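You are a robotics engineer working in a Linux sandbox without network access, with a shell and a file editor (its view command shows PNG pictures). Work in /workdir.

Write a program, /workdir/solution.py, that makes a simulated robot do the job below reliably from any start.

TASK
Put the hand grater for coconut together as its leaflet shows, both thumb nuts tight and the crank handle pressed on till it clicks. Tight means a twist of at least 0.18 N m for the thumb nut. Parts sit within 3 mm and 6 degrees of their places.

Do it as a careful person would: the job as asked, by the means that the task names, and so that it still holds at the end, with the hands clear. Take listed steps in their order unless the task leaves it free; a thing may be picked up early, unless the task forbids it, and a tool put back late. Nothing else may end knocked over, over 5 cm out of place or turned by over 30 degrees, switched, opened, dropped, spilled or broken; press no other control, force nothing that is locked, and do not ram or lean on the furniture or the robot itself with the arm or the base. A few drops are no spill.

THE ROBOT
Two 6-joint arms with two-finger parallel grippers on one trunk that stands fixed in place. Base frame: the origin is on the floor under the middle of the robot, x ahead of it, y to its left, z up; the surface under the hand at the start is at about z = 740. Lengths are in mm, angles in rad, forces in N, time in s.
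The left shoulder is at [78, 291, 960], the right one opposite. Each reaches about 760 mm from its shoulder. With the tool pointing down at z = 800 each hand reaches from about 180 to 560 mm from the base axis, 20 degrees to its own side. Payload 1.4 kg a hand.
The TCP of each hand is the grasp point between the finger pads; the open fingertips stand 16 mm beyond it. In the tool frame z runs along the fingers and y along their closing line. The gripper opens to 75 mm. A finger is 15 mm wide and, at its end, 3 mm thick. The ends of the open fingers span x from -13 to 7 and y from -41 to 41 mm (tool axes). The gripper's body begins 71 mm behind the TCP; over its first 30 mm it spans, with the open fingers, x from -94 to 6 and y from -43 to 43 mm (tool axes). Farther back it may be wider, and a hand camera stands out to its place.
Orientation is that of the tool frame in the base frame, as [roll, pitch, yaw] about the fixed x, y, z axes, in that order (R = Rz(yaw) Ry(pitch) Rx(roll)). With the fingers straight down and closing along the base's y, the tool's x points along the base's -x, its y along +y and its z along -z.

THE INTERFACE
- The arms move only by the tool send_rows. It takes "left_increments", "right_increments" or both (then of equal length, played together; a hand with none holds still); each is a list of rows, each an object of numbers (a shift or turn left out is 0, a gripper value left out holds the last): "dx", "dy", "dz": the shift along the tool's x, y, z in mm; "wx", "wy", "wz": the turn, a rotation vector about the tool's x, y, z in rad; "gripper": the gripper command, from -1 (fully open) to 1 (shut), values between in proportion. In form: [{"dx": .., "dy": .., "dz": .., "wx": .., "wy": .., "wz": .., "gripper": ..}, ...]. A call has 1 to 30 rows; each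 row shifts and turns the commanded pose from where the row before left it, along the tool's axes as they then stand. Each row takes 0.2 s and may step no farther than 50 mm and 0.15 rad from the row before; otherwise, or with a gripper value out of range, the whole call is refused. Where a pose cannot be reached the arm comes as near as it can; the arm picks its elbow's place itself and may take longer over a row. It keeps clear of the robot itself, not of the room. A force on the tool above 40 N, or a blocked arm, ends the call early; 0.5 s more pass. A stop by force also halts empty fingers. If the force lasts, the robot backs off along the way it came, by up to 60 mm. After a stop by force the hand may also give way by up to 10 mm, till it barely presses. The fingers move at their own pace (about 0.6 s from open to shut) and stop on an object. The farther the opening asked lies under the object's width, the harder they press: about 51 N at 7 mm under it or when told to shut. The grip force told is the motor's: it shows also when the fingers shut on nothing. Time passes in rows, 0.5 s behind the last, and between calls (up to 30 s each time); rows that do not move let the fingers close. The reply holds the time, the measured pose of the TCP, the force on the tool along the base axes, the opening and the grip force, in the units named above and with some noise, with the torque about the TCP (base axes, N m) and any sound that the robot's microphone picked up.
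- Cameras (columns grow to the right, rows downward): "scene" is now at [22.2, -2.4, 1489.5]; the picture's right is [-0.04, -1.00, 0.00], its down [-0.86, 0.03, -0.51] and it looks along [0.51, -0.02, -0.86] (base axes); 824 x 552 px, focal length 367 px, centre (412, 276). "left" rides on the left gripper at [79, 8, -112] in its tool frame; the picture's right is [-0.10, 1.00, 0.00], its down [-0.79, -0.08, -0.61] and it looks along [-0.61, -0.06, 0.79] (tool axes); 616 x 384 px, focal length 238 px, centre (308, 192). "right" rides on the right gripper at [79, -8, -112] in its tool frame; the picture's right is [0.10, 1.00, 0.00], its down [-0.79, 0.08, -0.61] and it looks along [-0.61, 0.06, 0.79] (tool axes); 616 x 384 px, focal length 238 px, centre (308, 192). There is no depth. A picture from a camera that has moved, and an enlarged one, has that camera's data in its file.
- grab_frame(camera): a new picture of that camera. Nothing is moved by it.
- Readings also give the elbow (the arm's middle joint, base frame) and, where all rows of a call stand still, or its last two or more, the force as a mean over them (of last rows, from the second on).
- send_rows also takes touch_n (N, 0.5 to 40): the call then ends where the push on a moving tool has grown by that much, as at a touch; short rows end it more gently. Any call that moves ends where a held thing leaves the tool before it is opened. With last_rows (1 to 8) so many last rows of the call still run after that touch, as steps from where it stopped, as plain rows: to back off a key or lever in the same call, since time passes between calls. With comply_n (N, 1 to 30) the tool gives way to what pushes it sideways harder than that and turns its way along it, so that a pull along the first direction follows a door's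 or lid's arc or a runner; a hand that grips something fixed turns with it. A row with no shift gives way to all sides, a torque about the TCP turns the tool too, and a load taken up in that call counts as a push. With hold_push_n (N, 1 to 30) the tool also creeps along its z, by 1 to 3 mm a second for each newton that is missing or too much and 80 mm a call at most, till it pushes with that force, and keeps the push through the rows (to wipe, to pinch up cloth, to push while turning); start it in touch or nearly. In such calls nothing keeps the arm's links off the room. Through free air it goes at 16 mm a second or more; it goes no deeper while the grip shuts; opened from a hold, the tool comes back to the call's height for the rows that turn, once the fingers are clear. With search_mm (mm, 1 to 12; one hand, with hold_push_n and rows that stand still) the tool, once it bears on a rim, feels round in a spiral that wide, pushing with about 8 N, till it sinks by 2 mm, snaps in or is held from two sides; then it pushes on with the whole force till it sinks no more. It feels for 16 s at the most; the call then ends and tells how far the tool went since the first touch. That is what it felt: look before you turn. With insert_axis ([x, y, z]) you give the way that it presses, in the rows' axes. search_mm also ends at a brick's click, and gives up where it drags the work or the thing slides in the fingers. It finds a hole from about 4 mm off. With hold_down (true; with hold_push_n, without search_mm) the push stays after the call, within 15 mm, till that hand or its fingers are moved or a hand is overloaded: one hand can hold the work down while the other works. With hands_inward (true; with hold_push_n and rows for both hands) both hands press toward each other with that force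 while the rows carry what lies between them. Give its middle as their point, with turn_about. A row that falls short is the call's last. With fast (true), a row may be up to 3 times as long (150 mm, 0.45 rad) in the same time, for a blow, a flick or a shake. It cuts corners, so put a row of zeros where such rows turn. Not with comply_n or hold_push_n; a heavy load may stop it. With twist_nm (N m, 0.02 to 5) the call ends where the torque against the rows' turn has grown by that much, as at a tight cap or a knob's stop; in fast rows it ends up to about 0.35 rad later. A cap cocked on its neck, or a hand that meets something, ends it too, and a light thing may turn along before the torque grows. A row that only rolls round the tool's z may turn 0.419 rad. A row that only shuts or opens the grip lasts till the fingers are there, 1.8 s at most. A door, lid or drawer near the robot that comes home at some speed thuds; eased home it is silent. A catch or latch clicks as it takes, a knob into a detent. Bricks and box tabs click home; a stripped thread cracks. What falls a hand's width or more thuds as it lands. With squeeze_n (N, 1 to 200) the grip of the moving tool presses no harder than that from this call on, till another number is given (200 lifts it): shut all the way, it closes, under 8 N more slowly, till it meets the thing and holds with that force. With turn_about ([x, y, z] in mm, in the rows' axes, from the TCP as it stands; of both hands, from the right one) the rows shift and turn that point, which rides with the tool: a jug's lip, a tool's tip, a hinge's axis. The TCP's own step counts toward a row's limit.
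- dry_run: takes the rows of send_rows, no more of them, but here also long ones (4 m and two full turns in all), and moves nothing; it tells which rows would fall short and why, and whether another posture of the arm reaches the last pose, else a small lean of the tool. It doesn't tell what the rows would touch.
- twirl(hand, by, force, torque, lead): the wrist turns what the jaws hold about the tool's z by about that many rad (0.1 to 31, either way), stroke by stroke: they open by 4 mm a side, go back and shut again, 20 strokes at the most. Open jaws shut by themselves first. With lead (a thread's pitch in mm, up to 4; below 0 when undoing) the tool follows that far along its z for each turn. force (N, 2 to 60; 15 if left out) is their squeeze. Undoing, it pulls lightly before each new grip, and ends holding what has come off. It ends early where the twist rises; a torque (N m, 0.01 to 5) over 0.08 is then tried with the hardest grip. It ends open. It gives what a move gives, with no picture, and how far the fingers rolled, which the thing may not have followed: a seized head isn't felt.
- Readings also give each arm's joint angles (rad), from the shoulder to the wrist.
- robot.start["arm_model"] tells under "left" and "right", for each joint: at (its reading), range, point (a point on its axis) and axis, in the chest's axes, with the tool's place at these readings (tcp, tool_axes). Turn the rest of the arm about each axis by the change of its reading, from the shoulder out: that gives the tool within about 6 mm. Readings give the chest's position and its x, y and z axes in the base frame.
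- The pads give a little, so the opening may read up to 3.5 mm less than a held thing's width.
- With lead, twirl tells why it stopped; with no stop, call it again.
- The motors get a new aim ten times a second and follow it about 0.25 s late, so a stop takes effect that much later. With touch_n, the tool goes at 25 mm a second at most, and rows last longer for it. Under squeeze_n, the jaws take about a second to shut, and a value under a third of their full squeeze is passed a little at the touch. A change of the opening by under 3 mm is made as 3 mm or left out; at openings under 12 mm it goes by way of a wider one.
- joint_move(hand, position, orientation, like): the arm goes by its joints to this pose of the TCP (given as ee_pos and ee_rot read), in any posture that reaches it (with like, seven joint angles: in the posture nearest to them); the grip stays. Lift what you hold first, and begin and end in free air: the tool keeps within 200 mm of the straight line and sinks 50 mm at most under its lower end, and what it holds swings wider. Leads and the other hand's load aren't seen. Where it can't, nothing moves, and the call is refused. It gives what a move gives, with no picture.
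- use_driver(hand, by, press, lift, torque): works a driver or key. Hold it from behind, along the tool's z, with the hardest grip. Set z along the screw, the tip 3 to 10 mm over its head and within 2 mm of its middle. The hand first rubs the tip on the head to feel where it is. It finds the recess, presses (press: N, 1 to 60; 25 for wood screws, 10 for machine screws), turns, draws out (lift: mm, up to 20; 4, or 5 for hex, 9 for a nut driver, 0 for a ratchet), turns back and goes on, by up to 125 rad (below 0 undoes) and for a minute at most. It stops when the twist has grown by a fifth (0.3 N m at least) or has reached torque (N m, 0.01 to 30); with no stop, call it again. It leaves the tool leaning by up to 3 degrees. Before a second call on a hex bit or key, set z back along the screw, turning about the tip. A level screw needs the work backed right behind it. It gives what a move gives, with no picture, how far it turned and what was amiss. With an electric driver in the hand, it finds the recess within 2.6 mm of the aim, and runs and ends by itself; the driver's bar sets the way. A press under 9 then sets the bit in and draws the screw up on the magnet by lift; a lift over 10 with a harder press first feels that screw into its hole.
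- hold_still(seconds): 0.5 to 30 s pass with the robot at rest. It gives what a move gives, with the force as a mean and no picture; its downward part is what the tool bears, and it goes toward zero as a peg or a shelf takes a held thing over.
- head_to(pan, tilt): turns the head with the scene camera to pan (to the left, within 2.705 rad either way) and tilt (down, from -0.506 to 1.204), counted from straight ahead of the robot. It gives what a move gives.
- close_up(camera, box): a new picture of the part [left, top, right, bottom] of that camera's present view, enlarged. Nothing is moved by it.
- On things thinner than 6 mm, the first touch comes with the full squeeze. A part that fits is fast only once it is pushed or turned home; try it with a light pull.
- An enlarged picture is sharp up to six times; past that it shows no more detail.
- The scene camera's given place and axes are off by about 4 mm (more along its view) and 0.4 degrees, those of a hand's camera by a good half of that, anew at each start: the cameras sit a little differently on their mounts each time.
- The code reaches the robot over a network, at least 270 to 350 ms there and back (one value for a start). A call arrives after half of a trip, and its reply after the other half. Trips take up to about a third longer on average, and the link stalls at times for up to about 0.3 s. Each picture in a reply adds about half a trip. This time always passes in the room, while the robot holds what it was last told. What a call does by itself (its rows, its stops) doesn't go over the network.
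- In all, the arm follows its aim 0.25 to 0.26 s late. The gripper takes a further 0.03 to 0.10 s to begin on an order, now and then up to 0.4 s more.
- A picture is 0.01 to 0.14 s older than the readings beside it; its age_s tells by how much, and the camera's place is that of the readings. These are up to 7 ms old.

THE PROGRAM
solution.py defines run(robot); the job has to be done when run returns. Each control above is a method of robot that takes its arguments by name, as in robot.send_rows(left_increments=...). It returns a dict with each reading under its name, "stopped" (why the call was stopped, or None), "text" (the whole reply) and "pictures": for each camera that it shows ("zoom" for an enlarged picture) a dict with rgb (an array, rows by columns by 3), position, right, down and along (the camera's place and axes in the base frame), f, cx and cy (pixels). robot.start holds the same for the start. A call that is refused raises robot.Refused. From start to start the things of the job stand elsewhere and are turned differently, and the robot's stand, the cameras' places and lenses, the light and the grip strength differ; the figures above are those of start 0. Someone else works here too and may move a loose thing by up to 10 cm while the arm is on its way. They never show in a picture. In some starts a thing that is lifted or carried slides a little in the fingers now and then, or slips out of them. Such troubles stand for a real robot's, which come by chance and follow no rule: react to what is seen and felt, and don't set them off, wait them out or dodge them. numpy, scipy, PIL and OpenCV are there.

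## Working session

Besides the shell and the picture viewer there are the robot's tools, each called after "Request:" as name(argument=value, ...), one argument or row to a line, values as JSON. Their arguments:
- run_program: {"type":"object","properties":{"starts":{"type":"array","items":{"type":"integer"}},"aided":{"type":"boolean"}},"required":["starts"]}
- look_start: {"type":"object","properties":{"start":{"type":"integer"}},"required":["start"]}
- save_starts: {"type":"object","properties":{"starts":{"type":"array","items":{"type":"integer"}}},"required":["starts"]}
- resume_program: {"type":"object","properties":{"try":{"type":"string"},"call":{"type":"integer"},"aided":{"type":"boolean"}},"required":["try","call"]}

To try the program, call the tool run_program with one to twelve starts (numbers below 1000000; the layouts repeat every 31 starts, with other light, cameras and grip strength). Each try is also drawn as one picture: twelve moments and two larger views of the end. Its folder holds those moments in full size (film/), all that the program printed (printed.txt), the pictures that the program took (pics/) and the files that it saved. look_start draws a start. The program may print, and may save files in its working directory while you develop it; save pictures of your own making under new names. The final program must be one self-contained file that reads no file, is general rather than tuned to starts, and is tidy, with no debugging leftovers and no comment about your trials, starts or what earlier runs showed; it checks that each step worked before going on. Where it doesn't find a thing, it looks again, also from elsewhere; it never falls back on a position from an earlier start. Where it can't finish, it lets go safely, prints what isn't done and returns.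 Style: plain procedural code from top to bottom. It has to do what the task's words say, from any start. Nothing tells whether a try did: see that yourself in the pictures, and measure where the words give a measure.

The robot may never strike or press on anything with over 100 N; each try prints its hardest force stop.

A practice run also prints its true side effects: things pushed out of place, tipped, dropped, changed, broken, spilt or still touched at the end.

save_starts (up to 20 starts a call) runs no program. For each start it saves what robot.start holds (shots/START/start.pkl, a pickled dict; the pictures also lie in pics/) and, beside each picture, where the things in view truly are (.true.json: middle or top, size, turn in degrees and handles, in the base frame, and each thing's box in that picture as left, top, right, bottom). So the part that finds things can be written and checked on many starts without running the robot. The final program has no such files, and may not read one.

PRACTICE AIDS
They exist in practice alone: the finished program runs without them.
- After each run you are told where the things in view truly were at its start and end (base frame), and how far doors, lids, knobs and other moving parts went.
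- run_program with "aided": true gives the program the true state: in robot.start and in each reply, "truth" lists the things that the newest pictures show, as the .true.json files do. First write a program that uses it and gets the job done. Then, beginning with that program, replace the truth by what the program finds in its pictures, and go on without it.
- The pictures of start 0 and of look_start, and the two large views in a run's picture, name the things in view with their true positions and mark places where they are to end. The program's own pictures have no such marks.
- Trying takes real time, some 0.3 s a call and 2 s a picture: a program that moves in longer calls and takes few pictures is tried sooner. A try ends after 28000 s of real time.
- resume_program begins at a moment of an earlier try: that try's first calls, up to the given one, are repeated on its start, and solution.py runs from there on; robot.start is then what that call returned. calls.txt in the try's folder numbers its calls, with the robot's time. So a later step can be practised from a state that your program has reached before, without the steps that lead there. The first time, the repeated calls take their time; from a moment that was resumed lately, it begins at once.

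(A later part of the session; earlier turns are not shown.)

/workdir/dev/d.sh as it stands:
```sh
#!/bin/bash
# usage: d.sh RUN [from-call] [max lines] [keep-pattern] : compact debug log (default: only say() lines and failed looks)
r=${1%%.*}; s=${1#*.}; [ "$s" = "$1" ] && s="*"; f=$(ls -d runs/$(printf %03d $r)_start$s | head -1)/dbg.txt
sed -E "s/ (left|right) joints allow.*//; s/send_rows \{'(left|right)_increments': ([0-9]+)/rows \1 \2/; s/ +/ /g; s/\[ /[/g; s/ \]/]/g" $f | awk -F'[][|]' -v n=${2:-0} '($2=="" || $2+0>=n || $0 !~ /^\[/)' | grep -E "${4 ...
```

Request:
run_program(
  starts=[20,21,22,23,24,25,26,27,28,29,30,102],
  aided=false,
)

```text
start 20: the program ran to its end; ended at 1390 s after 623 calls; force stops 0; side effects: none; picture: runs/051_start20/film.png
truly, at the start (base frame, mm): grater frame middle [575.0, -20.0, 812.0], turned -90.0 degrees; catch pan middle [420.0, 208.0, 758.0], turned 3.0 degrees; bearing block middle [346.0, -35.0, 762.0], turned 9.0 degrees; bearing block middle [345.0, 26.0, 762.0], turned -18.0 degrees; pinned roller middle [444.0, 20.0, 763.0], turned 180.0 degrees; feed hopper middle [592.0, 180.0, 765.0], turned -90.0 degrees; wooden pusher middle [491.0, -229.0, 781.0], turned 22.0 degrees; crank handle middle [371.0, -163.0, 753.0], turned -1.0 degrees; thumb nut middle [653.0, -205.0, 754.0], turned -55.0 degrees; thumb nut middle [491.0, -153.0, 754.0], turned -91.0 degrees; coconut milk brick middle [393.0, -370.0, 758.0], turned 2.0 degrees; pandan paste box middle [488.0, -365.0, 757.0], turned -87.0 degrees; flour box middle [413.0, -460.0, 760.0], turned 0.0 degrees; shipping label middle [603.0, -360.0, 815.0], turned -90.0 degrees; label feeder middle [629.0, -360.0, 777.0],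 turned -90.0 degrees
truly, at the end (base frame, mm): grater frame middle [443.0, -4.0, 812.0], turned -83.0 degrees; catch pan middle [444.0, -4.0, 776.0], turned -83.0 degrees; bearing block middle [450.0, -64.0, 844.0], turned -83.0 degrees; bearing block middle [436.0, 56.0, 844.0], turned 97.0 degrees; pinned roller middle [444.0, -17.0, 840.0], turned -173.0 degrees; feed hopper middle [444.0, -4.0, 893.0], turned -83.0 degrees; wooden pusher middle [442.0, -5.0, 915.0], turned 97.0 degrees; crank handle middle [458.0, -124.0, 813.0], turned 7.0 degrees; thumb nut middle [504.0, -57.0, 885.0], turned -19.0 degrees; thumb nut middle [381.0, 49.0, 885.0], turned -86.0 degrees; flour box middle [413.0, -460.0, 760.0], turned 0.0 degrees; coconut milk brick middle [393.0, -370.0, 758.0], turned 2.0 degrees; brown carton left bottom flap middle [393.0, -615.0, 749.0], turned to 0.0 degrees (shut 90.0, open 0.0); brown carton front bottom flap middle [389.0, -650.0, 742.0], turned to 0.0 degrees (shut 90.0, open 0.0); pandan paste box middle [488.0, -365.0, 757.0], turned -87.0 degrees; brown carton left wall middle [483.0, -615.0, 749.0], turned to 2.0 degrees (shut 90.0, open 0.0)
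truly, parts that move: brown carton left bottom flap turns from 90 (shut) to 0 (open) degrees: 0 at the start, 0 to 0 on the way, 0 at the end; brown carton front bottom flap turns from 90 (shut) to 0 (open) degrees: 0 at the start, 0 to 0 on the way, 0 at the end; brown carton left wall turns from 90 (shut) to 0 (open) degrees: 2 at the start, 2 to 2 on the way, 2 at the end
The grater is put together.

start 21: the program ran to its end; ended at 1475 s after 695 calls; force stops 0; side effects: none; picture: runs/051_start21/film.png
truly, at the start (base frame, mm): grater frame middle [578.0, 18.0, 812.0], turned -88.0 degrees; catch pan middle [399.0, 225.0, 758.0], turned -86.0 degrees; bearing block middle [402.0, 133.0, 762.0], turned -24.0 degrees; bearing block middle [538.0, -226.0, 762.0], turned 159.0 degrees; pinned roller middle [431.0, -10.0, 763.0], turned -172.0 degrees; feed hopper middle [585.0, 218.0, 765.0], turned -87.0 degrees; wooden pusher middle [621.0, -194.0, 781.0], turned -120.0 degrees; crank handle middle [395.0, -186.0, 753.0], turned 22.0 degrees; thumb nut middle [337.0, 132.0, 754.0], turned -77.0 degrees; thumb nut middle [485.0, -203.0, 754.0], turned -14.0 degrees; flour box middle [413.0, -460.0, 760.0], turned 0.0 degrees; coconut milk brick middle [393.0, -370.0, 758.0], turned 2.0 degrees; brown carton left bottom flap middle [393.0, -615.0, 749.0], turned to 0.0 degrees (shut 90.0, open 0.0); brown carton front bottom flap middle [389.0, -650.0, 742.0], turned to 0.0 degrees (shut 90.0, open 0.0); pandan paste box middle [488.0, -365.0, 757.0], turned -87.0 degrees; brown carton left wall middle [483.0, -615.0, 749.0], turned to 2.0 degrees (shut 90.0, open 0.0)
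truly, at the end (base frame, mm): grater frame middle [439.0, -37.0, 812.0], turned -91.0 degrees; catch pan middle [439.0, -36.0, 776.0], turned -91.0 degrees; bearing block middle [440.0, 23.0, 844.0], turned -91.0 degrees; bearing block middle [438.0, -97.0, 844.0], turned 89.0 degrees; pinned roller middle [438.0, -50.0, 840.0], turned 179.0 degrees; feed hopper middle [439.0, -37.0, 893.0], turned -92.0 degrees; wooden pusher middle [438.0, -37.0, 915.0], turned -92.0 degrees; crank handle middle [437.0, -158.0, 813.0], turned -1.0 degrees; thumb nut middle [385.0, 24.0, 885.0], turned 171.0 degrees; thumb nut middle [492.0, -98.0, 885.0], turned -65.0 degrees; flour box middle [413.0, -460.0, 760.0], turned 0.0 degrees; coconut milk brick middle [393.0, -370.0, 758.0], turned 2.0 degrees; brown carton left bottom flap middle [393.0, -615.0, 749.0], turned to 0.0 degrees (shut 90.0, open 0.0); brown carton front bottom flap middle [389.0, -650.0, 742.0], turned to 0.0 degrees (shut 90.0, open 0.0); pandan paste box middle [488.0, -365.0, 757.0], turned -87.0 degrees; brown carton left wall middle [483.0, -615.0, 749.0], turned to 2.0 degrees (shut 90.0, open 0.0)
truly, parts that move: brown carton left bottom flap turns from 90 (shut) to 0 (open) degrees: 0 at the start, 0 to 0 on the way, 0 at the end; brown carton front bottom flap turns from 90 (shut) to 0 (open) degrees: 0 at the start, 0 to 0 on the way, 0 at the end; brown carton left wall turns from 90 (shut) to 0 (open) degrees: 2 at the start, 2 to 2 on the way, 2 at the end
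block 1: the right camera does not find the block 1
roller: the left arm stopped: stopped in row 4 (left hand): the held thing left the tool; the commanded pose is now the measured one
The grater is put together.

start 22: the program ran to its end; ended at 1248 s after 559 calls; force stops 0; side effects: none; picture: runs/051_start22/film.png
truly, at the start (base frame, mm): grater frame middle [497.0, -59.0, 812.0], turned 79.0 degrees; catch pan middle [341.0, 180.0, 758.0], turned 175.0 degrees; bearing block middle [276.0, -22.0, 762.0], turned 31.0 degrees; bearing block middle [252.0, 83.0, 762.0], turned -1.0 degrees; pinned roller middle [349.0, -38.0, 763.0], turned -179.0 degrees; feed hopper middle [505.0, 158.0, 765.0], turned -9.0 degrees; wooden pusher middle [466.0, -260.0, 781.0], turned -134.0 degrees; crank handle middle [309.0, -249.0, 753.0], turned 10.0 degrees; thumb nut middle [282.0, -101.0, 754.0], turned -88.0 degrees; thumb nut middle [242.0, -332.0, 754.0], turned -87.0 degrees; coconut milk brick middle [293.0, -420.0, 758.0], turned 2.0 degrees; pandan paste box middle [388.0, -415.0, 757.0], turned -87.0 degrees; shipping label middle [503.0, -410.0, 815.0], turned -90.0 degrees; label feeder middle [529.0, -410.0, 777.0], turned -90.0 degrees; flour box middle [313.0, -510.0, 760.0], turned 0.0 degrees
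truly, at the end (base frame, mm): grater frame middle [464.0, -61.0, 812.0], turned 77.0 degrees; catch pan middle [466.0, -61.0, 776.0], turned 77.0 degrees; bearing block middle [451.0, -120.0, 844.0], turned -103.0 degrees; bearing block middle [478.0, -1.0, 844.0], turned 77.0 degrees; pinned roller middle [461.0, -73.0, 840.0], turned 167.0 degrees; feed hopper middle [465.0, -61.0, 893.0], turned 77.0 degrees; wooden pusher middle [463.0, -60.0, 915.0], turned 77.0 degrees; crank handle middle [439.0, -178.0, 813.0], turned -12.0 degrees; thumb nut middle [424.0, 10.0, 885.0], turned -75.0 degrees; thumb nut middle [505.0, -131.0, 885.0], turned 64.0 degrees; flour box middle [313.0, -510.0, 760.0], turned 0.0 degrees; coconut milk brick middle [293.0, -420.0, 758.0], turned 2.0 degrees; pandan paste box middle [388.0, -415.0, 757.0], turned -87.0 degrees; brown carton left bottom flap middle [293.0, -665.0, 749.0], turned to 0.0 degrees (shut 90.0, open 0.0); brown carton front bottom flap middle [289.0, -700.0, 742.0], turned to 0.0 degrees (shut 90.0, open 0.0); brown carton left wall middle [383.0, -665.0, 749.0], turned to 2.0 degrees (shut 90.0, open 0.0)
truly, parts that move: brown carton left bottom flap turns from 90 (shut) to 0 (open) degrees: 0 at the start, 0 to 0 on the way, 0 at the end; brown carton front bottom flap turns from 90 (shut) to 0 (open) degrees: 0 at the start, 0 to 0 on the way, 0 at the end; brown carton left wall turns from 90 (shut) to 0 (open) degrees: 2 at the start, 2 to 2 on the way, 2 at the end; brown carton left top flap turns from 90 (shut) to 0 (open) degrees: 0 at the start, 0 to 0 on the way, 0 at the end
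The grater is put together.

start 23: the program ran to its end; ended at 1377 s after 627 calls; force stops 0; side effects: none; picture: runs/051_start23/film.png
truly, at the start (base frame, mm): grater frame middle [558.0, 66.0, 812.0], turned -86.0 degrees; catch pan middle [371.0, 299.0, 758.0], turned -93.0 degrees; bearing block middle [297.0, 203.0, 762.0], turned 43.0 degrees; bearing block middle [385.0, 184.0, 762.0], turned 84.0 degrees; pinned roller middle [413.0, 39.0, 763.0], turned 171.0 degrees; feed hopper middle [548.0, 267.0, 765.0], turned -90.0 degrees; wooden pusher middle [549.0, -165.0, 781.0], turned -63.0 degrees; crank handle middle [366.0, -169.0, 753.0], turned 17.0 degrees; thumb nut middle [332.0, 101.0, 754.0], turned 64.0 degrees; thumb nut middle [451.0, -108.0, 754.0], turned 167.0 degrees; coconut milk brick middle [343.0, -320.0, 758.0], turned 2.0 degrees; pandan paste box middle [438.0, -315.0, 757.0], turned -87.0 degrees; shipping label middle [553.0, -310.0, 815.0], turned -90.0 degrees; flour box middle [363.0, -410.0, 760.0], turned 0.0 degrees; label feeder middle [579.0, -310.0, 777.0], turned -90.0 degrees
truly, at the end (base frame, mm): grater frame middle [400.0, 51.0, 812.0], turned -94.0 degrees; catch pan middle [401.0, 50.0, 776.0], turned 86.0 degrees; bearing block middle [397.0, -9.0, 844.0], turned 87.0 degrees; bearing block middle [404.0, 112.0, 844.0], turned 87.0 degrees; pinned roller middle [399.0, 38.0, 840.0], turned 177.0 degrees; feed hopper middle [400.0, 52.0, 893.0], turned -93.0 degrees; wooden pusher middle [399.0, 51.0, 915.0], turned -93.0 degrees; crank handle middle [394.0, -69.0, 813.0], turned -3.0 degrees; thumb nut middle [349.0, 114.0, 885.0], turned 117.0 degrees; thumb nut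 middle [451.0, -12.0, 885.0], turned 146.0 degrees; flour box middle [363.0, -410.0, 760.0], turned 0.0 degrees; brown carton left bottom flap middle [343.0, -565.0, 749.0], turned to 0.0 degrees (shut 90.0, open 0.0); brown carton front bottom flap middle [339.0, -600.0, 742.0], turned to 0.0 degrees (shut 90.0, open 0.0); coconut milk brick middle [343.0, -320.0, 758.0], turned 2.0 degrees; brown carton left wall middle [433.0, -565.0, 749.0], turned to 2.0 degrees (shut 90.0, open 0.0); brown carton middle [433.0, -600.0, 742.0], turned -90.0 degrees
truly, parts that move: brown carton left bottom flap turns from 90 (shut) to 0 (open) degrees: 0 at the start, 0 to 0 on the way, 0 at the end; brown carton front bottom flap turns from 90 (shut) to 0 (open) degrees: 0 at the start, 0 to 0 on the way, 0 at the end; brown carton left wall turns from 90 (shut) to 0 (open) degrees: 2 at the start, 2 to 2 on the way, 2 at the end
The grater is put together.

start 24: the program ran to its end; ended at 282 s after 194 calls; force stops 0; side effects: none; picture: runs/051_start24/film.png
truly, at the start (base frame, mm): grater frame middle [607.0, -78.0, 812.0], turned -95.0 degrees; catch pan middle [412.0, 116.0, 758.0], turned -97.0 degrees; bearing block middle [391.0, -66.0, 762.0], turned 89.0 degrees; bearing block middle [386.0, -170.0, 762.0], turned -14.0 degrees; pinned roller middle [466.0, -59.0, 763.0], turned 175.0 degrees; feed hopper middle [615.0, 118.0, 765.0], turned -93.0 degrees; wooden pusher middle [556.0, -245.0, 781.0], turned -33.0 degrees; crank handle middle [412.0, -299.0, 753.0], turned -27.0 degrees; thumb nut middle [337.0, -129.0, 754.0], turned 73.0 degrees; thumb nut middle [434.0, -389.0, 754.0], turned 93.0 degrees; coconut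 milk brick middle [393.0, -470.0, 758.0], turned 2.0 degrees; pandan paste box middle [488.0, -465.0, 757.0], turned -87.0 degrees; flour box middle [413.0, -560.0, 760.0], turned 0.0 degrees; shipping label middle [603.0, -460.0, 815.0], turned -90.0 degrees; label feeder middle [629.0, -460.0, 777.0], turned -90.0 degrees
truly, at the end (base frame, mm): grater frame middle [607.0, -78.0, 812.0], turned -95.0 degrees; catch pan middle [607.0, -79.0, 776.0], turned -93.0 degrees; bearing block middle [391.0, -66.0, 762.0], turned 89.0 degrees; bearing block middle [602.0, -138.0, 844.0], turned -94.0 degrees; pinned roller middle [466.0, -59.0, 763.0], turned 175.0 degrees; feed hopper middle [615.0, 118.0, 765.0], turned -93.0 degrees; wooden pusher middle [556.0, -245.0, 781.0], turned -33.0 degrees; crank handle middle [412.0, -299.0, 753.0], turned -27.0 degrees; thumb nut middle [337.0, -129.0, 754.0], turned 73.0 degrees; thumb nut middle [434.0, -389.0, 754.0], turned 93.0 degrees; coconut milk brick middle [393.0, -470.0, 758.0], turned 2.0 degrees; flour box middle [413.0, -560.0, 760.0], turned 0.0 degrees; pandan paste box middle [488.0, -465.0, 757.0], turned -87.0 degrees; brown carton left bottom flap middle [393.0, -715.0, 749.0], turned to 0.0 degrees (shut 90.0, open 0.0); brown carton front bottom flap middle [389.0, -750.0, 742.0], turned to 0.0 degrees (shut 90.0, open 0.0)
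truly, parts that move: brown carton left bottom flap turns from 90 (shut) to 0 (open) degrees: 0 at the start, 0 to 0 on the way, 0 at the end; brown carton front bottom flap turns from 90 (shut) to 0 (open) degrees: 0 at the start, 0 to 0 on the way, 0 at the end
block 2: the right arm stopped: out of reach
block 2: the right arm stopped: out of reach
block 2: the right arm stopped: out of reach
block 2: the right arm stopped: out of reach
block 2: the right arm stopped: out of reach
block 2: the right arm stopped: out of reach
block 2: the right arm stopped: out of reach
block 2: the right arm stopped: out of reach
the block 2 could not be fitted
Not done: block 2, frame, roller, hopper, nut 1, nut 2, crank, pusher

start 25: the program ran to its end; ended at 1224 s after 551 calls; force stops 0; side effects: none; picture: runs/051_start25/film.png
truly, at the start (base frame, mm): grater frame middle [425.0, 71.0, 812.0], turned -87.0 degrees; catch pan middle [275.0, 279.0, 758.0], turned -83.0 degrees; bearing block middle [330.0, -141.0, 762.0], turned 143.0 degrees; bearing block middle [283.0, 186.0, 762.0], turned -132.0 degrees; pinned roller middle [255.0, 39.0, 763.0], turned 176.0 degrees; feed hopper middle [433.0, 267.0, 765.0], turned -92.0 degrees; wooden pusher middle [461.0, -131.0, 781.0], turned 36.0 degrees; crank handle middle [239.0, -106.0, 753.0], turned 1.0 degrees; thumb nut middle [363.0, -221.0, 754.0], turned 160.0 degrees; thumb nut middle [233.0, -180.0, 754.0], turned 100.0 degrees; shipping label middle [453.0, -310.0, 815.0], turned -90.0 degrees; coconut milk brick middle [243.0, -320.0, 758.0], turned 2.0 degrees; pandan paste box middle [338.0, -315.0, 757.0], turned -87.0 degrees; label feeder middle [479.0, -310.0, 777.0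], turned -90.0 degrees; flour box middle [263.0, -410.0, 760.0], turned 0.0 degrees; grater leaflet middle [643.0, 113.0, 873.0], turned -89.0 degrees
truly, at the end (base frame, mm): grater frame middle [425.0, 71.0, 812.0], turned -87.0 degrees; catch pan middle [425.0, 72.0, 776.0], turned 93.0 degrees; bearing block middle [429.0, 11.0, 844.0], turned 94.0 degrees; pinned roller middle [426.0, 59.0, 840.0], turned -176.0 degrees; feed hopper middle [424.0, 72.0, 893.0], turned -87.0 degrees; wooden pusher middle [425.0, 73.0, 915.0], turned 95.0 degrees; crank handle middle [434.0, -49.0, 813.0], turned 4.0 degrees; thumb nut middle [366.0, 128.0, 885.0], turned -151.0 degrees; thumb nut middle [484.0, 15.0, 885.0], turned 150.0 degrees; flour box middle [263.0, -410.0, 760.0], turned 0.0 degrees; brown carton left bottom flap middle [243.0, -565.0, 749.0], turned to 0.0 degrees (shut 90.0, open 0.0); brown carton front bottom flap middle [239.0, -600.0, 742.0], turned to 0.0 degrees (shut 90.0, open 0.0); coconut milk brick middle [243.0, -320.0, 758.0], turned 2.0 degrees; brown carton left wall middle [333.0, -565.0, 749.0], turned to 2.0 degrees (shut 90.0, open 0.0); brown carton middle [333.0, -600.0, 742.0], turned -90.0 degrees; pandan paste box middle [338.0, -315.0, 757.0], turned -87.0 degrees
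truly, parts that move: brown carton left bottom flap turns from 90 (shut) to 0 (open) degrees: 0 at the start, 0 to 0 on the way, 0 at the end; brown carton front bottom flap turns from 90 (shut) to 0 (open) degrees: 0 at the start, 0 to 0 on the way, 0 at the end; brown carton left wall turns from 90 (shut) to 0 (open) degrees: 2 at the start, 2 to 2 on the way, 2 at the end
The grater is put together.

start 26: the program ran to its end; ended at 1154 s after 548 calls; force stops 0; side effects: none; picture: runs/051_start26/film.png
truly, at the start (base frame, mm): grater frame middle [542.0, 75.0, 812.0], turned -89.0 degrees; catch pan middle [376.0, 283.0, 758.0], turned -81.0 degrees; bearing block middle [482.0, -86.0, 762.0], turned -38.0 degrees; bearing block middle [403.0, 170.0, 762.0], turned -47.0 degrees; pinned roller middle [395.0, 19.0, 763.0], turned 178.0 degrees; feed hopper middle [542.0, 271.0, 765.0], turned -90.0 degrees; wooden pusher middle [497.0, -182.0, 781.0], turned 91.0 degrees; crank handle middle [340.0, -162.0, 753.0], turned -14.0 degrees; thumb nut middle [344.0, 187.0, 754.0], turned 68.0 degrees; thumb nut middle [424.0, -126.0, 754.0], turned -36.0 degrees; coconut milk brick middle [343.0, -320.0, 758.0], turned 2.0 degrees; pandan paste box middle [438.0, -315.0, 757.0], turned -87.0 degrees; shipping label middle [553.0, -310.0, 815.0], turned -90.0 degrees; flour box middle [363.0, -410.0, 760.0], turned 0.0 degrees; label feeder middle [579.0, -310.0, 777.0], turned -90.0 degrees
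truly, at the end (base frame, mm): grater frame middle [401.0, 23.0, 812.0], turned -94.0 degrees; catch pan middle [400.0, 22.0, 776.0], turned -95.0 degrees; bearing block middle [398.0, -37.0, 844.0], turned -94.0 degrees; bearing block middle [405.0, 84.0, 844.0], turned -94.0 degrees; pinned roller middle [400.0, 10.0, 840.0], turned 176.0 degrees; feed hopper middle [400.0, 23.0, 893.0], turned -94.0 degrees; wooden pusher middle [400.0, 24.0, 915.0], turned 86.0 degrees; crank handle middle [395.0, -97.0, 813.0], turned -4.0 degrees; thumb nut middle [350.0, 86.0, 885.0], turned 48.0 degrees; thumb nut middle [452.0, -40.0, 885.0], turned -43.0 degrees; flour box middle [363.0, -410.0, 760.0], turned 0.0 degrees; brown carton left bottom flap middle [343.0, -565.0, 749.0], turned to 0.0 degrees (shut 90.0, open 0.0); brown carton front bottom flap middle [339.0, -600.0, 742.0], turned to 0.0 degrees (shut 90.0, open 0.0); coconut milk brick middle [343.0, -320.0, 758.0], turned 2.0 degrees; brown carton left wall middle [433.0, -565.0, 749.0], turned to 2.0 degrees (shut 90.0, open 0.0); brown carton middle [433.0, -600.0, 742.0], turned -90.0 degrees
truly, parts that move: brown carton left bottom flap turns from 90 (shut) to 0 (open) degrees: 0 at the start, 0 to 0 on the way, 0 at the end; brown carton front bottom flap turns from 90 (shut) to 0 (open) degrees: 0 at the start, 0 to 0 on the way, 0 at the end; brown carton left wall turns from 90 (shut) to 0 (open) degrees: 2 at the start, 2 to 2 on the way, 2 at the end; brown carton left top flap turns from 90 (shut) to 0 (open) degrees: 0 at the start, 0 to 0 on the way, 0 at the end
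The grater is put together.

start 27: the program ran to its end; ended at 1186 s after 566 calls; force stops 0; side effects: none; picture: runs/051_start27/film.png
truly, at the start (base frame, mm): grater frame middle [545.0, 176.0, 812.0], turned -4.0 degrees; catch pan middle [314.0, 381.0, 758.0], turned 3.0 degrees; bearing block middle [306.0, 284.0, 762.0], turned -95.0 degrees; bearing block middle [300.0, 74.0, 762.0], turned -164.0 degrees; pinned roller middle [394.0, 170.0, 763.0], turned 180.0 degrees; feed hopper middle [494.0, 365.0, 765.0], turned -92.0 degrees; wooden pusher middle [464.0, -31.0, 781.0], turned 82.0 degrees; crank handle middle [360.0, -50.0, 753.0], turned -30.0 degrees; thumb nut middle [296.0, 178.0, 754.0], turned 109.0 degrees; thumb nut middle [528.0, -2.0, 754.0], turned 172.0 degrees; flour box middle [363.0, -310.0, 760.0], turned 0.0 degrees; brown carton left bottom flap middle [343.0, -465.0, 749.0], turned to 0.0 degrees (shut 90.0, open 0.0); brown carton front bottom flap middle [339.0, -500.0, 742.0], turned to 0.0 degrees (shut 90.0, open 0.0); coconut milk brick middle [343.0, -220.0, 758.0], turned 2.0 degrees; brown carton left wall middle [433.0, -465.0, 749.0], turned to 2.0 degrees (shut 90.0, open 0.0); pandan paste box middle [438.0, -215.0, 757.0], turned -87.0 degrees
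truly, at the end (base frame, mm): grater frame middle [465.0, 171.0, 812.0], turned -7.0 degrees; catch pan middle [464.0, 172.0, 776.0], turned -8.0 degrees; bearing block middle [524.0, 164.0, 844.0], turned -7.0 degrees; bearing block middle [404.0, 179.0, 844.0], turned -7.0 degrees; pinned roller middle [448.0, 173.0, 840.0], turned 83.0 degrees; feed hopper middle [464.0, 171.0, 893.0], turned 173.0 degrees; wooden pusher middle [464.0, -31.0, 781.0], turned 82.0 degrees; crank handle middle [360.0, -50.0, 753.0], turned -30.0 degrees; thumb nut middle [398.0, 124.0, 885.0], turned 37.0 degrees; thumb nut middle [528.0, -2.0, 754.0], turned 172.0 degrees; brown carton left bottom flap middle [343.0, -465.0, 749.0], turned to 0.0 degrees (shut 90.0, open 0.0); brown carton front bottom flap middle [339.0, -500.0, 742.0], turned to 0.0 degrees (shut 90.0, open 0.0); flour box middle [363.0, -310.0, 760.0], turned 0.0 degrees; brown carton left wall middle [433.0, -465.0, 749.0], turned to 2.0 degrees (shut 90.0, open 0.0); brown carton back bottom flap middle [339.0, -670.0, 752.0], turned to 0.0 degrees (shut 90.0, open 0.0); coconut milk brick middle [343.0, -220.0, 758.0], turned 2.0 degrees
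truly, parts that move: brown carton left bottom flap turns from 90 (shut) to 0 (open) degrees: 0 at the start, 0 to 0 on the way, 0 at the end; brown carton front bottom flap turns from 90 (shut) to 0 (open) degrees: 0 at the start, 0 to 0 on the way, 0 at the end; brown carton left wall turns from 90 (shut) to 0 (open) degrees: 2 at the start, 2 to 2 on the way, 2 at the end; brown carton back bottom flap turns from 90 (shut) to 0 (open) degrees: 0 at the start, 0 to 0 on the way, 0 at the end; brown carton left top flap turns from 90 (shut) to 0 (open) degrees: 0 at the start, 0 to 0 on the way, 0 at the end
nut 2: the left camera does not find the nut 2
nut 2: the left camera does not find the nut 2
nut 2: the left camera does not find the nut 2
nut 2: the left camera does not find the nut 2
nut 2: the left camera does not find the nut 2
nut 2: the left camera does not find the nut 2
nut 2: the left camera does not find the nut 2
nut 2: the left camera does not find the nut 2
the nut 2 could not be fitted
Not done: nut 2, crank, pusher

start 28: the program ran to its end; ended at 1248 s after 606 calls; force stops 0; side effects: none; picture: runs/051_start28/film.png
truly, at the start (base frame, mm): grater frame middle [549.0, -67.0, 812.0], turned 83.0 degrees; catch pan middle [340.0, 181.0, 758.0], turned -91.0 degrees; bearing block middle [322.0, 80.0, 762.0], turned -163.0 degrees; bearing block middle [452.0, -253.0, 762.0], turned -141.0 degrees; pinned roller middle [399.0, -9.0, 763.0], turned -180.0 degrees; feed hopper middle [561.0, 138.0, 765.0], turned -96.0 degrees; wooden pusher middle [320.0, -327.0, 781.0], turned -85.0 degrees; crank handle middle [329.0, -169.0, 753.0], turned 22.0 degrees; thumb nut middle [324.0, -19.0, 754.0], turned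 -125.0 degrees; thumb nut middle [567.0, -250.0, 754.0], turned -150.0 degrees; coconut milk brick middle [343.0, -420.0, 758.0], turned 2.0 degrees; pandan paste box middle [438.0, -415.0, 757.0], turned -87.0 degrees; shipping label middle [553.0, -410.0, 815.0], turned -90.0 degrees; flour box middle [363.0, -510.0, 760.0], turned 0.0 degrees; label feeder middle [579.0, -410.0, 777.0], turned -90.0 degrees
truly, at the end (base frame, mm): grater frame middle [470.0, -89.0, 812.0], turned 80.0 degrees; catch pan middle [469.0, -89.0, 776.0], turned -100.0 degrees; pinned roller middle [467.0, -102.0, 840.0], turned 170.0 degrees; feed hopper middle [469.0, -89.0, 893.0], turned -100.0 degrees; wooden pusher middle [468.0, -88.0, 915.0], turned -100.0 degrees; crank handle middle [450.0, -208.0, 813.0], turned -9.0 degrees; thumb nut middle [425.0, -21.0, 885.0], turned 164.0 degrees; thumb nut middle [514.0, -157.0, 885.0], turned -146.0 degrees; coconut milk brick middle [343.0, -420.0, 758.0], turned 2.0 degrees; flour box middle [363.0, -510.0, 760.0], turned 0.0 degrees; pandan paste box middle [438.0, -415.0, 757.0], turned -87.0 degrees; brown carton left bottom flap middle [343.0, -665.0, 749.0], turned to 0.0 degrees (shut 90.0, open 0.0); brown carton front bottom flap middle [339.0, -700.0, 742.0], turned to 0.0 degrees (shut 90.0, open 0.0); brown carton left wall middle [433.0, -665.0, 749.0], turned to 2.0 degrees (shut 90.0, open 0.0); shipping label middle [553.0, -410.0, 815.0], turned -90.0 degrees; brown carton middle [433.0, -700.0, 742.0], turned -90.0 degrees
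truly, parts that move: brown carton left bottom flap turns from 90 (shut) to 0 (open) degrees: 0 at the start, 0 to 0 on the way, 0 at the end; brown carton front bottom flap turns from 90 (shut) to 0 (open) degrees: 0 at the start, 0 to 0 on the way, 0 at the end; brown carton left wall turns from 90 (shut) to 0 (open) degrees: 2 at the start, 2 to 2 on the way, 2 at the end
The grater is put together.

start 29: the program ran to its end; ended at 1279 s after 565 calls; force stops 0; side effects: none; picture: runs/051_start29/film.png
truly, at the start (base frame, mm): grater frame middle [559.0, -34.0, 812.0], turned -96.0 degrees; catch pan middle [337.0, 173.0, 758.0], turned -163.0 degrees; bearing block middle [438.0, 197.0, 762.0], turned -83.0 degrees; bearing block middle [325.0, 8.0, 762.0], turned -118.0 degrees; pinned roller middle [398.0, -39.0, 763.0], turned -178.0 degrees; feed hopper middle [549.0, 171.0, 765.0], turned -92.0 degrees; wooden pusher middle [323.0, -332.0, 781.0], turned -33.0 degrees; crank handle middle [380.0, -223.0, 753.0], turned 14.0 degrees; thumb nut middle [331.0, -43.0, 754.0], turned -82.0 degrees; thumb nut middle [309.0, -117.0, 754.0], turned 105.0 degrees; coconut milk brick middle [343.0, -420.0, 758.0], turned 2.0 degrees; pandan paste box middle [438.0, -415.0, 757.0], turned -87.0 degrees; shipping label middle [553.0, -410.0, 815.0], turned -90.0 degrees; flour box middle [363.0, -510.0, 760.0], turned 0.0 degrees
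truly, at the end (base frame, mm): grater frame middle [477.0, -70.0, 812.0], turned -98.0 degrees; catch pan middle [476.0, -70.0, 776.0], turned 82.0 degrees; bearing block middle [469.0, -130.0, 844.0], turned -98.0 degrees; pinned roller middle [475.0, -83.0, 840.0], turned 172.0 degrees; feed hopper middle [476.0, -69.0, 893.0], turned -98.0 degrees; wooden pusher middle [476.0, -70.0, 915.0], turned 82.0 degrees; crank handle middle [462.0, -189.0, 813.0], turned -7.0 degrees; thumb nut middle [523.0, -137.0, 885.0], turned -155.0 degrees; thumb nut middle [430.0, -3.0, 885.0], turned 31.0 degrees; coconut milk brick middle [343.0, -420.0, 758.0], turned 2.0 degrees; flour box middle [363.0, -510.0, 760.0], turned 0.0 degrees; pandan paste box middle [438.0, -415.0, 757.0], turned -87.0 degrees; brown carton left bottom flap middle [343.0, -665.0, 749.0], turned to 0.0 degrees (shut 90.0, open 0.0); brown carton front bottom flap middle [339.0, -700.0, 742.0], turned to 0.0 degrees (shut 90.0, open 0.0); shipping label middle [553.0, -410.0, 815.0], turned -90.0 degrees; brown carton left wall middle [433.0, -665.0, 749.0], turned to 2.0 degrees (shut 90.0, open 0.0)
truly, parts that move: brown carton left bottom flap turns from 90 (shut) to 0 (open) degrees: 0 at the start, 0 to 0 on the way, 0 at the end; brown carton front bottom flap turns from 90 (shut) to 0 (open) degrees: 0 at the start, 0 to 0 on the way, 0 at the end; brown carton left wall turns from 90 (shut) to 0 (open) degrees: 2 at the start, 2 to 2 on the way, 2 at the end
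The grater is put together.

start 30: the program ran to its end; ended at 1381 s after 627 calls; force stops 0; side effects: none; picture: runs/051_start30/film.png
truly, at the start (base frame, mm): grater frame middle [567.0, 58.0, 812.0], turned -82.0 degrees; catch pan middle [381.0, 282.0, 758.0], turned 102.0 degrees; bearing block middle [307.0, 161.0, 762.0], turned -84.0 degrees; bearing block middle [329.0, 92.0, 762.0], turned -83.0 degrees; pinned roller middle [414.0, 113.0, 763.0], turned 179.0 degrees; feed hopper middle [566.0, 264.0, 765.0], turned -98.0 degrees; wooden pusher middle [352.0, -246.0, 781.0], turned -179.0 degrees; crank handle middle [378.0, -113.0, 753.0], turned -12.0 degrees; thumb nut middle [550.0, -194.0, 754.0], turned 149.0 degrees; thumb nut middle [495.0, -196.0, 754.0], turned -47.0 degrees; coconut milk brick middle [343.0, -320.0, 758.0], turned 2.0 degrees; pandan paste box middle [438.0, -315.0, 757.0], turned -87.0 degrees; shipping label middle [553.0, -310.0, 815.0], turned -90.0 degrees; flour box middle [363.0, -410.0, 760.0], turned 0.0 degrees; label feeder middle [579.0, -310.0, 777.0], turned -90.0 degrees
truly, at the end (base frame, mm): grater frame middle [403.0, -1.0, 812.0], turned -87.0 degrees; catch pan middle [404.0, 0.0, 776.0], turned 92.0 degrees; bearing block middle [399.0, 60.0, 844.0], turned -87.0 degrees; bearing block middle [406.0, -60.0, 844.0], turned 93.0 degrees; pinned roller middle [403.0, -14.0, 840.0], turned -177.0 degrees; feed hopper middle [402.0, 0.0, 893.0], turned 93.0 degrees; wooden pusher middle [401.0, -1.0, 915.0], turned -87.0 degrees; crank handle middle [410.0, -121.0, 813.0], turned 4.0 degrees; thumb nut middle [461.0, -57.0, 885.0], turned -86.0 degrees; thumb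 nut middle [345.0, 56.0, 885.0], turned -45.0 degrees; flour box middle [363.0, -410.0, 760.0], turned 0.0 degrees; brown carton left bottom flap middle [343.0, -565.0, 749.0], turned to 0.0 degrees (shut 90.0, open 0.0); coconut milk brick middle [343.0, -320.0, 758.0], turned 2.0 degrees; brown carton front bottom flap middle [339.0, -600.0, 742.0], turned to 0.0 degrees (shut 90.0, open 0.0); brown carton left wall middle [433.0, -565.0, 749.0], turned to 2.0 degrees (shut 90.0, open 0.0); brown carton middle [433.0, -600.0, 742.0], turned -90.0 degrees
truly, parts that move: brown carton left bottom flap turns from 90 (shut) to 0 (open) degrees: 0 at the start, 0 to 0 on the way, 0 at the end; brown carton front bottom flap turns from 90 (shut) to 0 (open) degrees: 0 at the start, 0 to 0 on the way, 0 at the end; brown carton left wall turns from 90 (shut) to 0 (open) degrees: 2 at the start, 2 to 2 on the way, 2 at the end; brown carton left top flap turns from 90 (shut) to 0 (open) degrees: 0 at the start, 0 to 0 on the way, 0 at the end
block 1: the left arm stopped: stopped in row 6 (left hand): the held thing left the tool; the commanded pose is now the measured one
frame: the left arm stopped: out of reach
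frame: the left arm stopped: out of reach
The grater is put together.

start 102: the program ran to its end; ended at 1189 s after 519 calls; force stops 0; side effects: none; picture: runs/051_start102/film.png
truly, at the start (base frame, mm): grater frame middle [494.0, -94.0, 812.0], turned -100.0 degrees; catch pan middle [338.0, 222.0, 758.0], turned -89.0 degrees; bearing block middle [247.0, 129.0, 762.0], turned 28.0 degrees; bearing block middle [261.0, -42.0, 762.0], turned -161.0 degrees; pinned roller middle [338.0, 50.0, 763.0], turned 171.0 degrees; feed hopper middle [513.0, 147.0, 765.0], turned 70.0 degrees; wooden pusher middle [325.0, -267.0, 781.0], turned -4.0 degrees; crank handle middle [274.0, -177.0, 753.0], turned -4.0 degrees; thumb nut middle [360.0, -139.0, 754.0], turned -140.0 degrees; thumb nut middle [468.0, -267.0, 754.0], turned 69.0 degrees; coconut milk brick middle [293.0, -370.0, 758.0], turned 2.0 degrees; pandan paste box middle [388.0, -365.0, 757.0], turned -87.0 degrees; shipping label middle [503.0, -360.0, 815.0], turned -90.0 degrees; flour box middle [313.0, -460.0, 760.0], turned 0.0 degrees; label feeder middle [529.0, -360.0, 777.0], turned -90.0 degrees; brown carton left bottom flap middle [293.0, -615.0, 749.0], turned to 0.0 degrees (shut 90.0, open 0.0)
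truly, at the end (base frame, mm): grater frame middle [494.0, -94.0, 812.0], turned -100.0 degrees; catch pan middle [493.0, -94.0, 776.0], turned -101.0 degrees; bearing block middle [504.0, -34.0, 844.0], turned -100.0 degrees; bearing block middle [483.0, -152.0, 844.0], turned 80.0 degrees; pinned roller middle [491.0, -106.0, 840.0], turned 170.0 degrees; feed hopper middle [493.0, -94.0, 893.0], turned 79.0 degrees; wooden pusher middle [492.0, -94.0, 915.0], turned 79.0 degrees; crank handle middle [474.0, -212.0, 813.0], turned -10.0 degrees; thumb nut middle [450.0, -25.0, 885.0], turned -126.0 degrees; thumb nut middle [537.0, -162.0, 885.0], turned 69.0 degrees; flour box middle [313.0, -460.0, 760.0], turned 0.0 degrees; coconut milk brick middle [293.0, -370.0, 758.0], turned 2.0 degrees; brown carton left bottom flap middle [293.0, -615.0, 749.0], turned to 0.0 degrees (shut 90.0, open 0.0); pandan paste box middle [388.0, -365.0, 757.0], turned -87.0 degrees; brown carton front bottom flap middle [289.0, -650.0, 742.0], turned to 0.0 degrees (shut 90.0, open 0.0); brown carton left wall middle [383.0, -615.0, 749.0], turned to 2.0 degrees (shut 90.0, open 0.0)
truly, parts that move: brown carton left bottom flap turns from 90 (shut) to 0 (open) degrees: 0 at the start, 0 to 0 on the way, 0 at the end; brown carton front bottom flap turns from 90 (shut) to 0 (open) degrees: 0 at the start, 0 to 0 on the way, 0 at the end; brown carton left wall turns from 90 (shut) to 0 (open) degrees: 2 at the start, 2 to 2 on the way, 2 at the end; brown carton left top flap turns from 90 (shut) to 0 (open) degrees: 0 at the start, 0 to 0 on the way, 0 at the end
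The grater is put together.
```

```bash
cd /workdir; dev/d.sh 51.24 150 60 "." | cut -c1-330 | grep -v "ok=True" | head -40; grep -h "out of reach" runs/051_start24/dbg.txt | head -3 | cut -c1-900
```

```text
[150|205] pan [0.02 0.34 17.9 -0.04 -0.01 1.29] friction 1.3 tip [-0.97 6.77 23.2]
[151|208] rows right 5} pos [601.8 -78. 779.7] F [0.8 -0.1 1.5] M [-0.01 0.02 -0.03] w 0.0 g 40.9 
[152|209] rows right 2} pos [599.1 -79.4 792.1] F [1.5 0.9 -1.6] M [0.04 -0.05 0.] w 0.0 g 40.7 
[153|209] pan after [-0.22 0.3 17.83 -0.07 -0.02 1.27]
[154|211] rows right 2} pos [570.6 -76.2 814.7] F [2.8 2.5 -0.4] M [-0.02 0.04 0.] w 0.0 g 40.9 
[155|217] rows right 26} pos [550.5 -40.5 903.1] F [-1.8 -2.4 0.6] M [0.01 -0.02 -0.01] w 0.0 g 40.9 
[156|217] pan from above [-0.34 0.35 18.03 -0.02 -0. 1.12] eye [32.51 44.87 305.26]
[156|217] CHECKPOINT 156 pan
[156|217] DONE pan
[156|217] CHECKPOINT 156 frame
[156|217] DONE frame
[156|217] PLAN block 1 right 1.35 [0. 15.73 32. 1.93 1.93 -0.52] [-60. 0. 82. 0. 0. -0.]
[157|220] rows right 1} pos [550.6 -40.2 903.] F [-0.6 -0.1 0.3] M [0. -0.01 -0.01] w 42.2 g 0.0 
[158|224] rows right 15} pos [377.4 -210.8 885.8] F [-0.5 0.3 0.7] M [-0.04 -0.01 -0.02] w 42.2 g 0.0 
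[160|226] rows right 3} pos [378.3 -209.2 815.2] F [0.5 0. 0.4] M [0. 0.01 -0.02] w 42.2 g 0.1 
[162|230] rows right 9} pos [377.6 -203.3 804.5] F [0. 0. -0.1] M [-0.02 0. -0.02] w 42.2 g 0.0 
[163|230] reach 40 [0.11 0.99 -0.04] [0.02 0.13 0.28]
[164|233] rows right 12} pos [380.5 -184. 769.7] F [0.2 -0.1 0.3] M [0. 0. 0.] w 42.2 g 0.0 
[165|235] rows right 1, 'squeeze_n': 200} pos [380.8 -184.1 769.6] F [-0.6 -0.1 -0.8] M [0.02 -0.05 0.03] w 22.7 g 55.8 
[166|236] hold_still {'seconds': 0.5} 
[167|237] rows right 3} pos [375.6 -185.3 799.5] F [-0.3 -0.3 -1.9] M [-0.03 -0.01 0.01] w 22.7 g 56.1 
[169|242] rows right 17} pos [583.3 -135.5 913.1] F [-1.8 -0.7 -1.2] M [0. 0.03 0.02] w 22.7 g 56.3 
[170|245] rows right 9} pos [582.1 -134.5 910.8] F [-0.9 -0.7 -2.] M [-0.03 0. -0.01] w 22.7 g 56.5 
[171|245] mouth 52.0
[172|248] rows right 9} pos [588.1 -137. 905.1] F [-1.6 -0.3 -0.9] M [-0.01 0.02 -0.03] w 22.7 g 56.0 
[173|248] line up [-0.01 -0.56 53.08] [0.01 -0.07 0.02]
[174|252] rows right 10} pos [587.6 -137. 893.5] F [3.6 0.4 -0.5] M [0.02 0.02 -0.02] w 22.7 g 56.1 
[175|252] advance 41.0 0 [-0.39 0. 40.85] [0.07 -0. -0.06]
[176|256] rows right 12} pos [587.4 -136.1 867.] F [1.6 0.4 -1.5] M [0. 0. 0.] w 22.7 g 56.6 
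[177|256] advance 16.0 0 [0.44 0.05 14.69] [-0.19 -0.24 0.08]
[178|260] rows right 12} pos [587.2 -136.7 852.1] F [1.7 -0.2 -0.2] M [0. 0.03 0.] w 22.7 g 55.9 
[179|260] advance 0 1.5 [-0.8 0.35 0.35] [0.05 0.16 -0.16]
[180|261] rows right 1} pos [587.6 -136.2 852.6] F [1.8 -0.3 0.6] M [-0.02 0.06 0.01] w 22.7 g 56.5 
[181|262] rows right 1} pos [589.2 -137.3 854.2] F [1.1 0.6 0.9] M [-0.01 0. -0.02] w 32.6 g 0.0 
[182|264] rows right 4} pos [569.1 -135.6 884.7] F [1. -0.2 -1.2] M [0. -0.05 0.02] w 32.6 g 0.1 
[183|264] seated block 1 [-0.34 0.52 0.35] [0.18 0.16 -0.52]
[183|264] CHECKPOINT 183 block 1
[183|264] DONE block 1
[183|264] PLAN block 2 right 4.11 [0. 15.29 31.47 1.7 1.7 -0.79] [60. 0. 82. 0. 0. 0.]
[184|266] rows right 2} pos [559.3 -134.3 905.3] F [0.3 0.3 0.2] M [0. -0.04 -0.01] w 32.6 g 0.2 
[186|270] send_rows {'right_increments': 12} pos [324.6 -58.6 846.4] F [ 0.6 -0.3  0.7] M [-0.05  0.06 -0.02] w 41.6 g 0.0  right hand out of reach, approached as far as the arm can: row 11 (row 11: the arm would meet the robot's body; short by 28.0 mm and 0.0 rad) right joints allow a turn about the tool's z of: [1.222, -2.967]
[186|270] TROUBLE block 2 the right arm stopped: out of reach 
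[187|271] send_rows {'right_increments': 2} pos [324.4 -58.8 844.2] F [ 0.2  0.4 -0.1] M [ 0.    0.04 -0.01] w 41.6 g 0.1  right hand out of reach, approached as far as the arm can: row 1 (row 1: the arm would meet the robot's body; short by 29.0 mm and 0.017 rad) right joints allow a turn about the tool's z of: [0.0, -2.967]
```

```bash
cd /workdir; dev/d.sh 51.27 480 100 "PLAN|MOVE|TROUBLE|look" | cut -c1-200 | tail -42 | head -24; sed -n 1,75p src/m3_arms.py
```

```text
[480|972] look left ('nut 1', 'frame') ok=True f=370 1.4s corr 0.1mm 0.03deg fra 438/74/92/0.7 hop 349/75/87/1.1 pan 178/59/53/2.1 rol 69/70/68/1.0 blo1 73/77/66/0.8 nut1 62/80/100/0.4
[484|985] look left ('nut 1', 'frame') ok=True f=376 1.4s corr 0.1mm 0.02deg fra 425/76/90/0.4 hop 377/74/82/1.4 pan 187/57/64/2.1! rol 71/74/59/0.8 blo1 72/73/71/0.6 nut1 61/78/100/0.4
[487|995] PLAN nut 2 left 1.79 [-1.67 -0.45 20. -0.34 2.6 0.09] [-60. -55. 137. 0. 0. 3.14]
[489|999] look left ('nut 2',) ok=True f=724 1.1s corr 3.0mm 0.59deg fra 99/67/63/1.4 pus 98/74/100/1.4 nut2 38/77/100/0.9
[491|1001] look left ('nut 2',) ok=False f=724 1.2s corr 1.7mm 0.83deg fra 51/69/98/1.8 pus 106/75/87/4.0
[491|1001] TROUBLE nut 2 the left camera does not find the nut 2 
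[498|1016] look right ('nut 2',) ok=True f=724 1.2s corr 2.9mm 0.49deg pus 259/72/100/1.2 nut2 79/68/100/1.0
[498|1016] PLAN nut 2 left 2.58 [-1.67 -0.45 20. -0.34 2.6 0.09] [-60. -55. 137. 0. 0. 3.14]
[501|1026] look left ('nut 2',) ok=True f=721 1.3s corr 2.5mm 0.44deg fra 97/64/63/1.1 pus 117/72/100/3.1 nut2 38/71/97/0.9
[503|1029] look left ('nut 2',) ok=False f=721 1.1s corr 1.9mm 0.94deg fra 52/64/100/2.1 pus 106/75/96/3.7
[503|1029] TROUBLE nut 2 the left camera does not find the nut 2 
[508|1041] look right ('nut 2',) ok=True f=724 1.1s corr 0.2mm 0.08deg pus 261/74/100/0.9 nut2 79/66/100/1.0
[508|1041] PLAN nut 2 left 3.36 [-1.67 -0.45 20. -0.34 2.6 0.09] [-60. -55. 137. 0. 0. 3.14]
[511|1051] look left ('nut 2',) ok=True f=721 1.1s corr 1.6mm 0.69deg fra 98/67/67/1.2 pus 99/73/100/2.5 nut2 42/73/90/1.0
[513|1054] look left ('nut 2',) ok=False f=720 1.1s corr 1.5mm 0.73deg fra 54/69/100/1.8 pus 106/74/92/3.4
[513|1054] TROUBLE nut 2 the left camera does not find the nut 2 
[518|1066] look right ('nut 2',) ok=True f=724 1.3s corr 0.6mm 0.14deg pus 259/72/100/1.0 nut2 80/67/100/0.9
[518|1066] PLAN nut 2 left 4.16 [-1.67 -0.45 20. -0.34 2.6 0.09] [-60. -55. 137. 0. 0. 3.14]
[521|1076] look left ('nut 2',) ok=True f=721 1.1s corr 1.5mm 0.77deg fra 99/67/63/1.2 pus 103/71/100/2.8 nut2 39/75/95/0.7
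[523|1078] look left ('nut 2',) ok=False f=721 1.1s corr 1.3mm 0.64deg fra 57/71/100/1.6 pus 104/75/97/3.2
[523|1078] TROUBLE nut 2 the left camera does not find the nut 2 
[528|1091] look right ('nut 2',) ok=True f=724 2.5s corr 0.8mm 0.21deg pus 260/73/100/1.4 nut2 79/70/100/1.0
[528|1091] PLAN nut 2 left 4.96 [-1.67 -0.45 20. -0.34 2.6 0.09] [-60. -55. 137. 0. 0. 3.14]
[531|1101] look left ('nut 2',) ok=True f=720 1.0s corr 1.4mm 0.51deg fra 91/70/99/0.6 pus 99/73/100/1.8 nut2 42/74/100/2.5
# ---------------------------------------------------------------- the arms

ARM_BASE = {'left': pose((60, 300, 960)), 'right': pose((60, -300, 960))}
UPPER_ARM, FOREARM, WRIST, CROOK = 264., 252.3, 73.8, .2402
TCP = np.array([44., 0., 166.6])
JOINT_LOW = np.array([-2.58, -1.536, CROOK, -1.536, -1.536, -2.059])
JOINT_HIGH = np.array([2.58, 2.059, 3.054, 1.536, 1.536, 2.059])
STIFFNESS = np.array([80., 80., 80., 10., 10., 10.]) * 1000


def chain(q):
    """The tool's pose over the arm's base."""
    return (pose(w=(0, 0, q[0])) @ pose((20, 0, 0), (0, q[1], 0)) @ pose((0, 0, UPPER_ARM), (0, q[2] - CROOK, 0))
            @ pose((0, 0, FOREARM), (0, q[3] + CROOK, 0)) @ pose((0, 0, WRIST), (q[4], 0, 0))
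            @ pose(w=(0, 0, q[5])) @ pose(TCP))


def joints(T):
    """The joint angles for a tool pose, or a stack of them, over the arm's base. Out of reach, the elbow overstretches."""
    W, x, z = apply(T, -TCP), T[..., :3, 0], T[..., :3, 2]
    turn = np.arctan2(W[..., 1], W[..., 0])
    c, s = np.cos(turn), np.sin(turn)
    lean = np.arctan2(z[..., 0] * c + z[..., 1] * s, z[..., 2]) % (2 * np.pi)
    r, h = np.hypot(W[..., 0], W[..., 1]) - 20 - WRIST * np.sin(lean), W[..., 2] - WRIST * np.cos(lean)
    k = (r * r + h * h - UPPER_ARM ** 2 - FOREARM ** 2) / (2 * UPPER_ARM * FOREARM)
    bend = np.arccos(np.clip(k, -1, 1))
    shoulder = np.arctan2(r, h) - np.arctan2(FOREARM * np.sin(bend), UPPER_ARM + FOREARM * np.cos(bend))
    ex = np.stack([np.cos(lean) * c, np.cos(lean) * s, -np.sin(lean)], -1)
    return np.stack([turn, shoulder, bend + CROOK - np.sqrt(2 * np.maximum(k - 1, 0)), lean - shoulder - bend - CROOK,
                     np.arcsin(np.clip(z[..., 0] * s - z[..., 1] * c, -1, 1)),
                     np.arctan2(np.sum(x * np.cross(z, ex), -1), np.sum(x * ex, -1))], -1)


def wind_up(T, push):
    """How far the joints give when the tool, at a pose or a stack of poses over the arm's base, pushes with a force."""
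    slopes = np.stack([joints(T @ twist(d)) - joints(T) for d in np.eye(6) * 1e-6], -2) / 1e-6
    force = np.einsum('...ji,...j->...i', T[..., :3, :3], push)
    return np.einsum('...ij,...j->...i', np.linalg.pinv(slopes)[..., :3], force) / STIFFNESS


def finger_solids(opening):
    solids = [box(-97, 12, -46, 46, -90, -61)]
    for s in (1, -1):
        rings = [[(x, s * (opening / 2 + y), z) for x, y in ((6, 0), (6, thick), (back, thick), (back, 0))]
                 for z, back, thick in ((16, -8, 3), (0, -19, 5), (-15, -33, 9), (-33, -50, 17), (-53, -94, 24), (-63, -94, 24))]
        solids += [loft(pair) for pair in zip(rings, rings[1:])]
    return solids


@lru_cache(None)
def gripper_shape(opening):
    """The fingers, the motor, and the camera on its rod."""
    return shape(finger_solids(opening) + [box(-98, -8, -34, 34, -215, -90), box(-8, 66, -17, 17, -134, -106),
                                           box(66, 109, -29, 29, -139, -96)], step=6.)


# ---------------------------------------------------------------- what is known, as one Kalman filter
#
# For each hand: steady errors of its joints, passing errors of its joints, a shift of its base and a shift
# of its camera. For each part: a shift from its noted pose, which is told on the table, the frame or a hand.

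SLOT = {name: slice(a, a + n) for name, a, n in
        [(hand, 24 * i, 24) for i, hand in enumerate(HANDS)] + [(name, 48 + 6 * i, 6) for i, name in enumerate(NAMES)]}
PASSING = np.array([.25, .3, .3, .4, .45, .6]) * DEG


def read_pose(reply, hand):
    return pose(reply[hand + '_ee_pos'], Rotation.from_euler('xyz', reply[hand + '_ee_rot']).as_rotvec())


def camera_pose(picture):
    u, _, v = np.linalg.svd(np.c_[picture['right'], picture['down'], picture['along']])
    return axes(*(u @ v).T, picture['position'])
```

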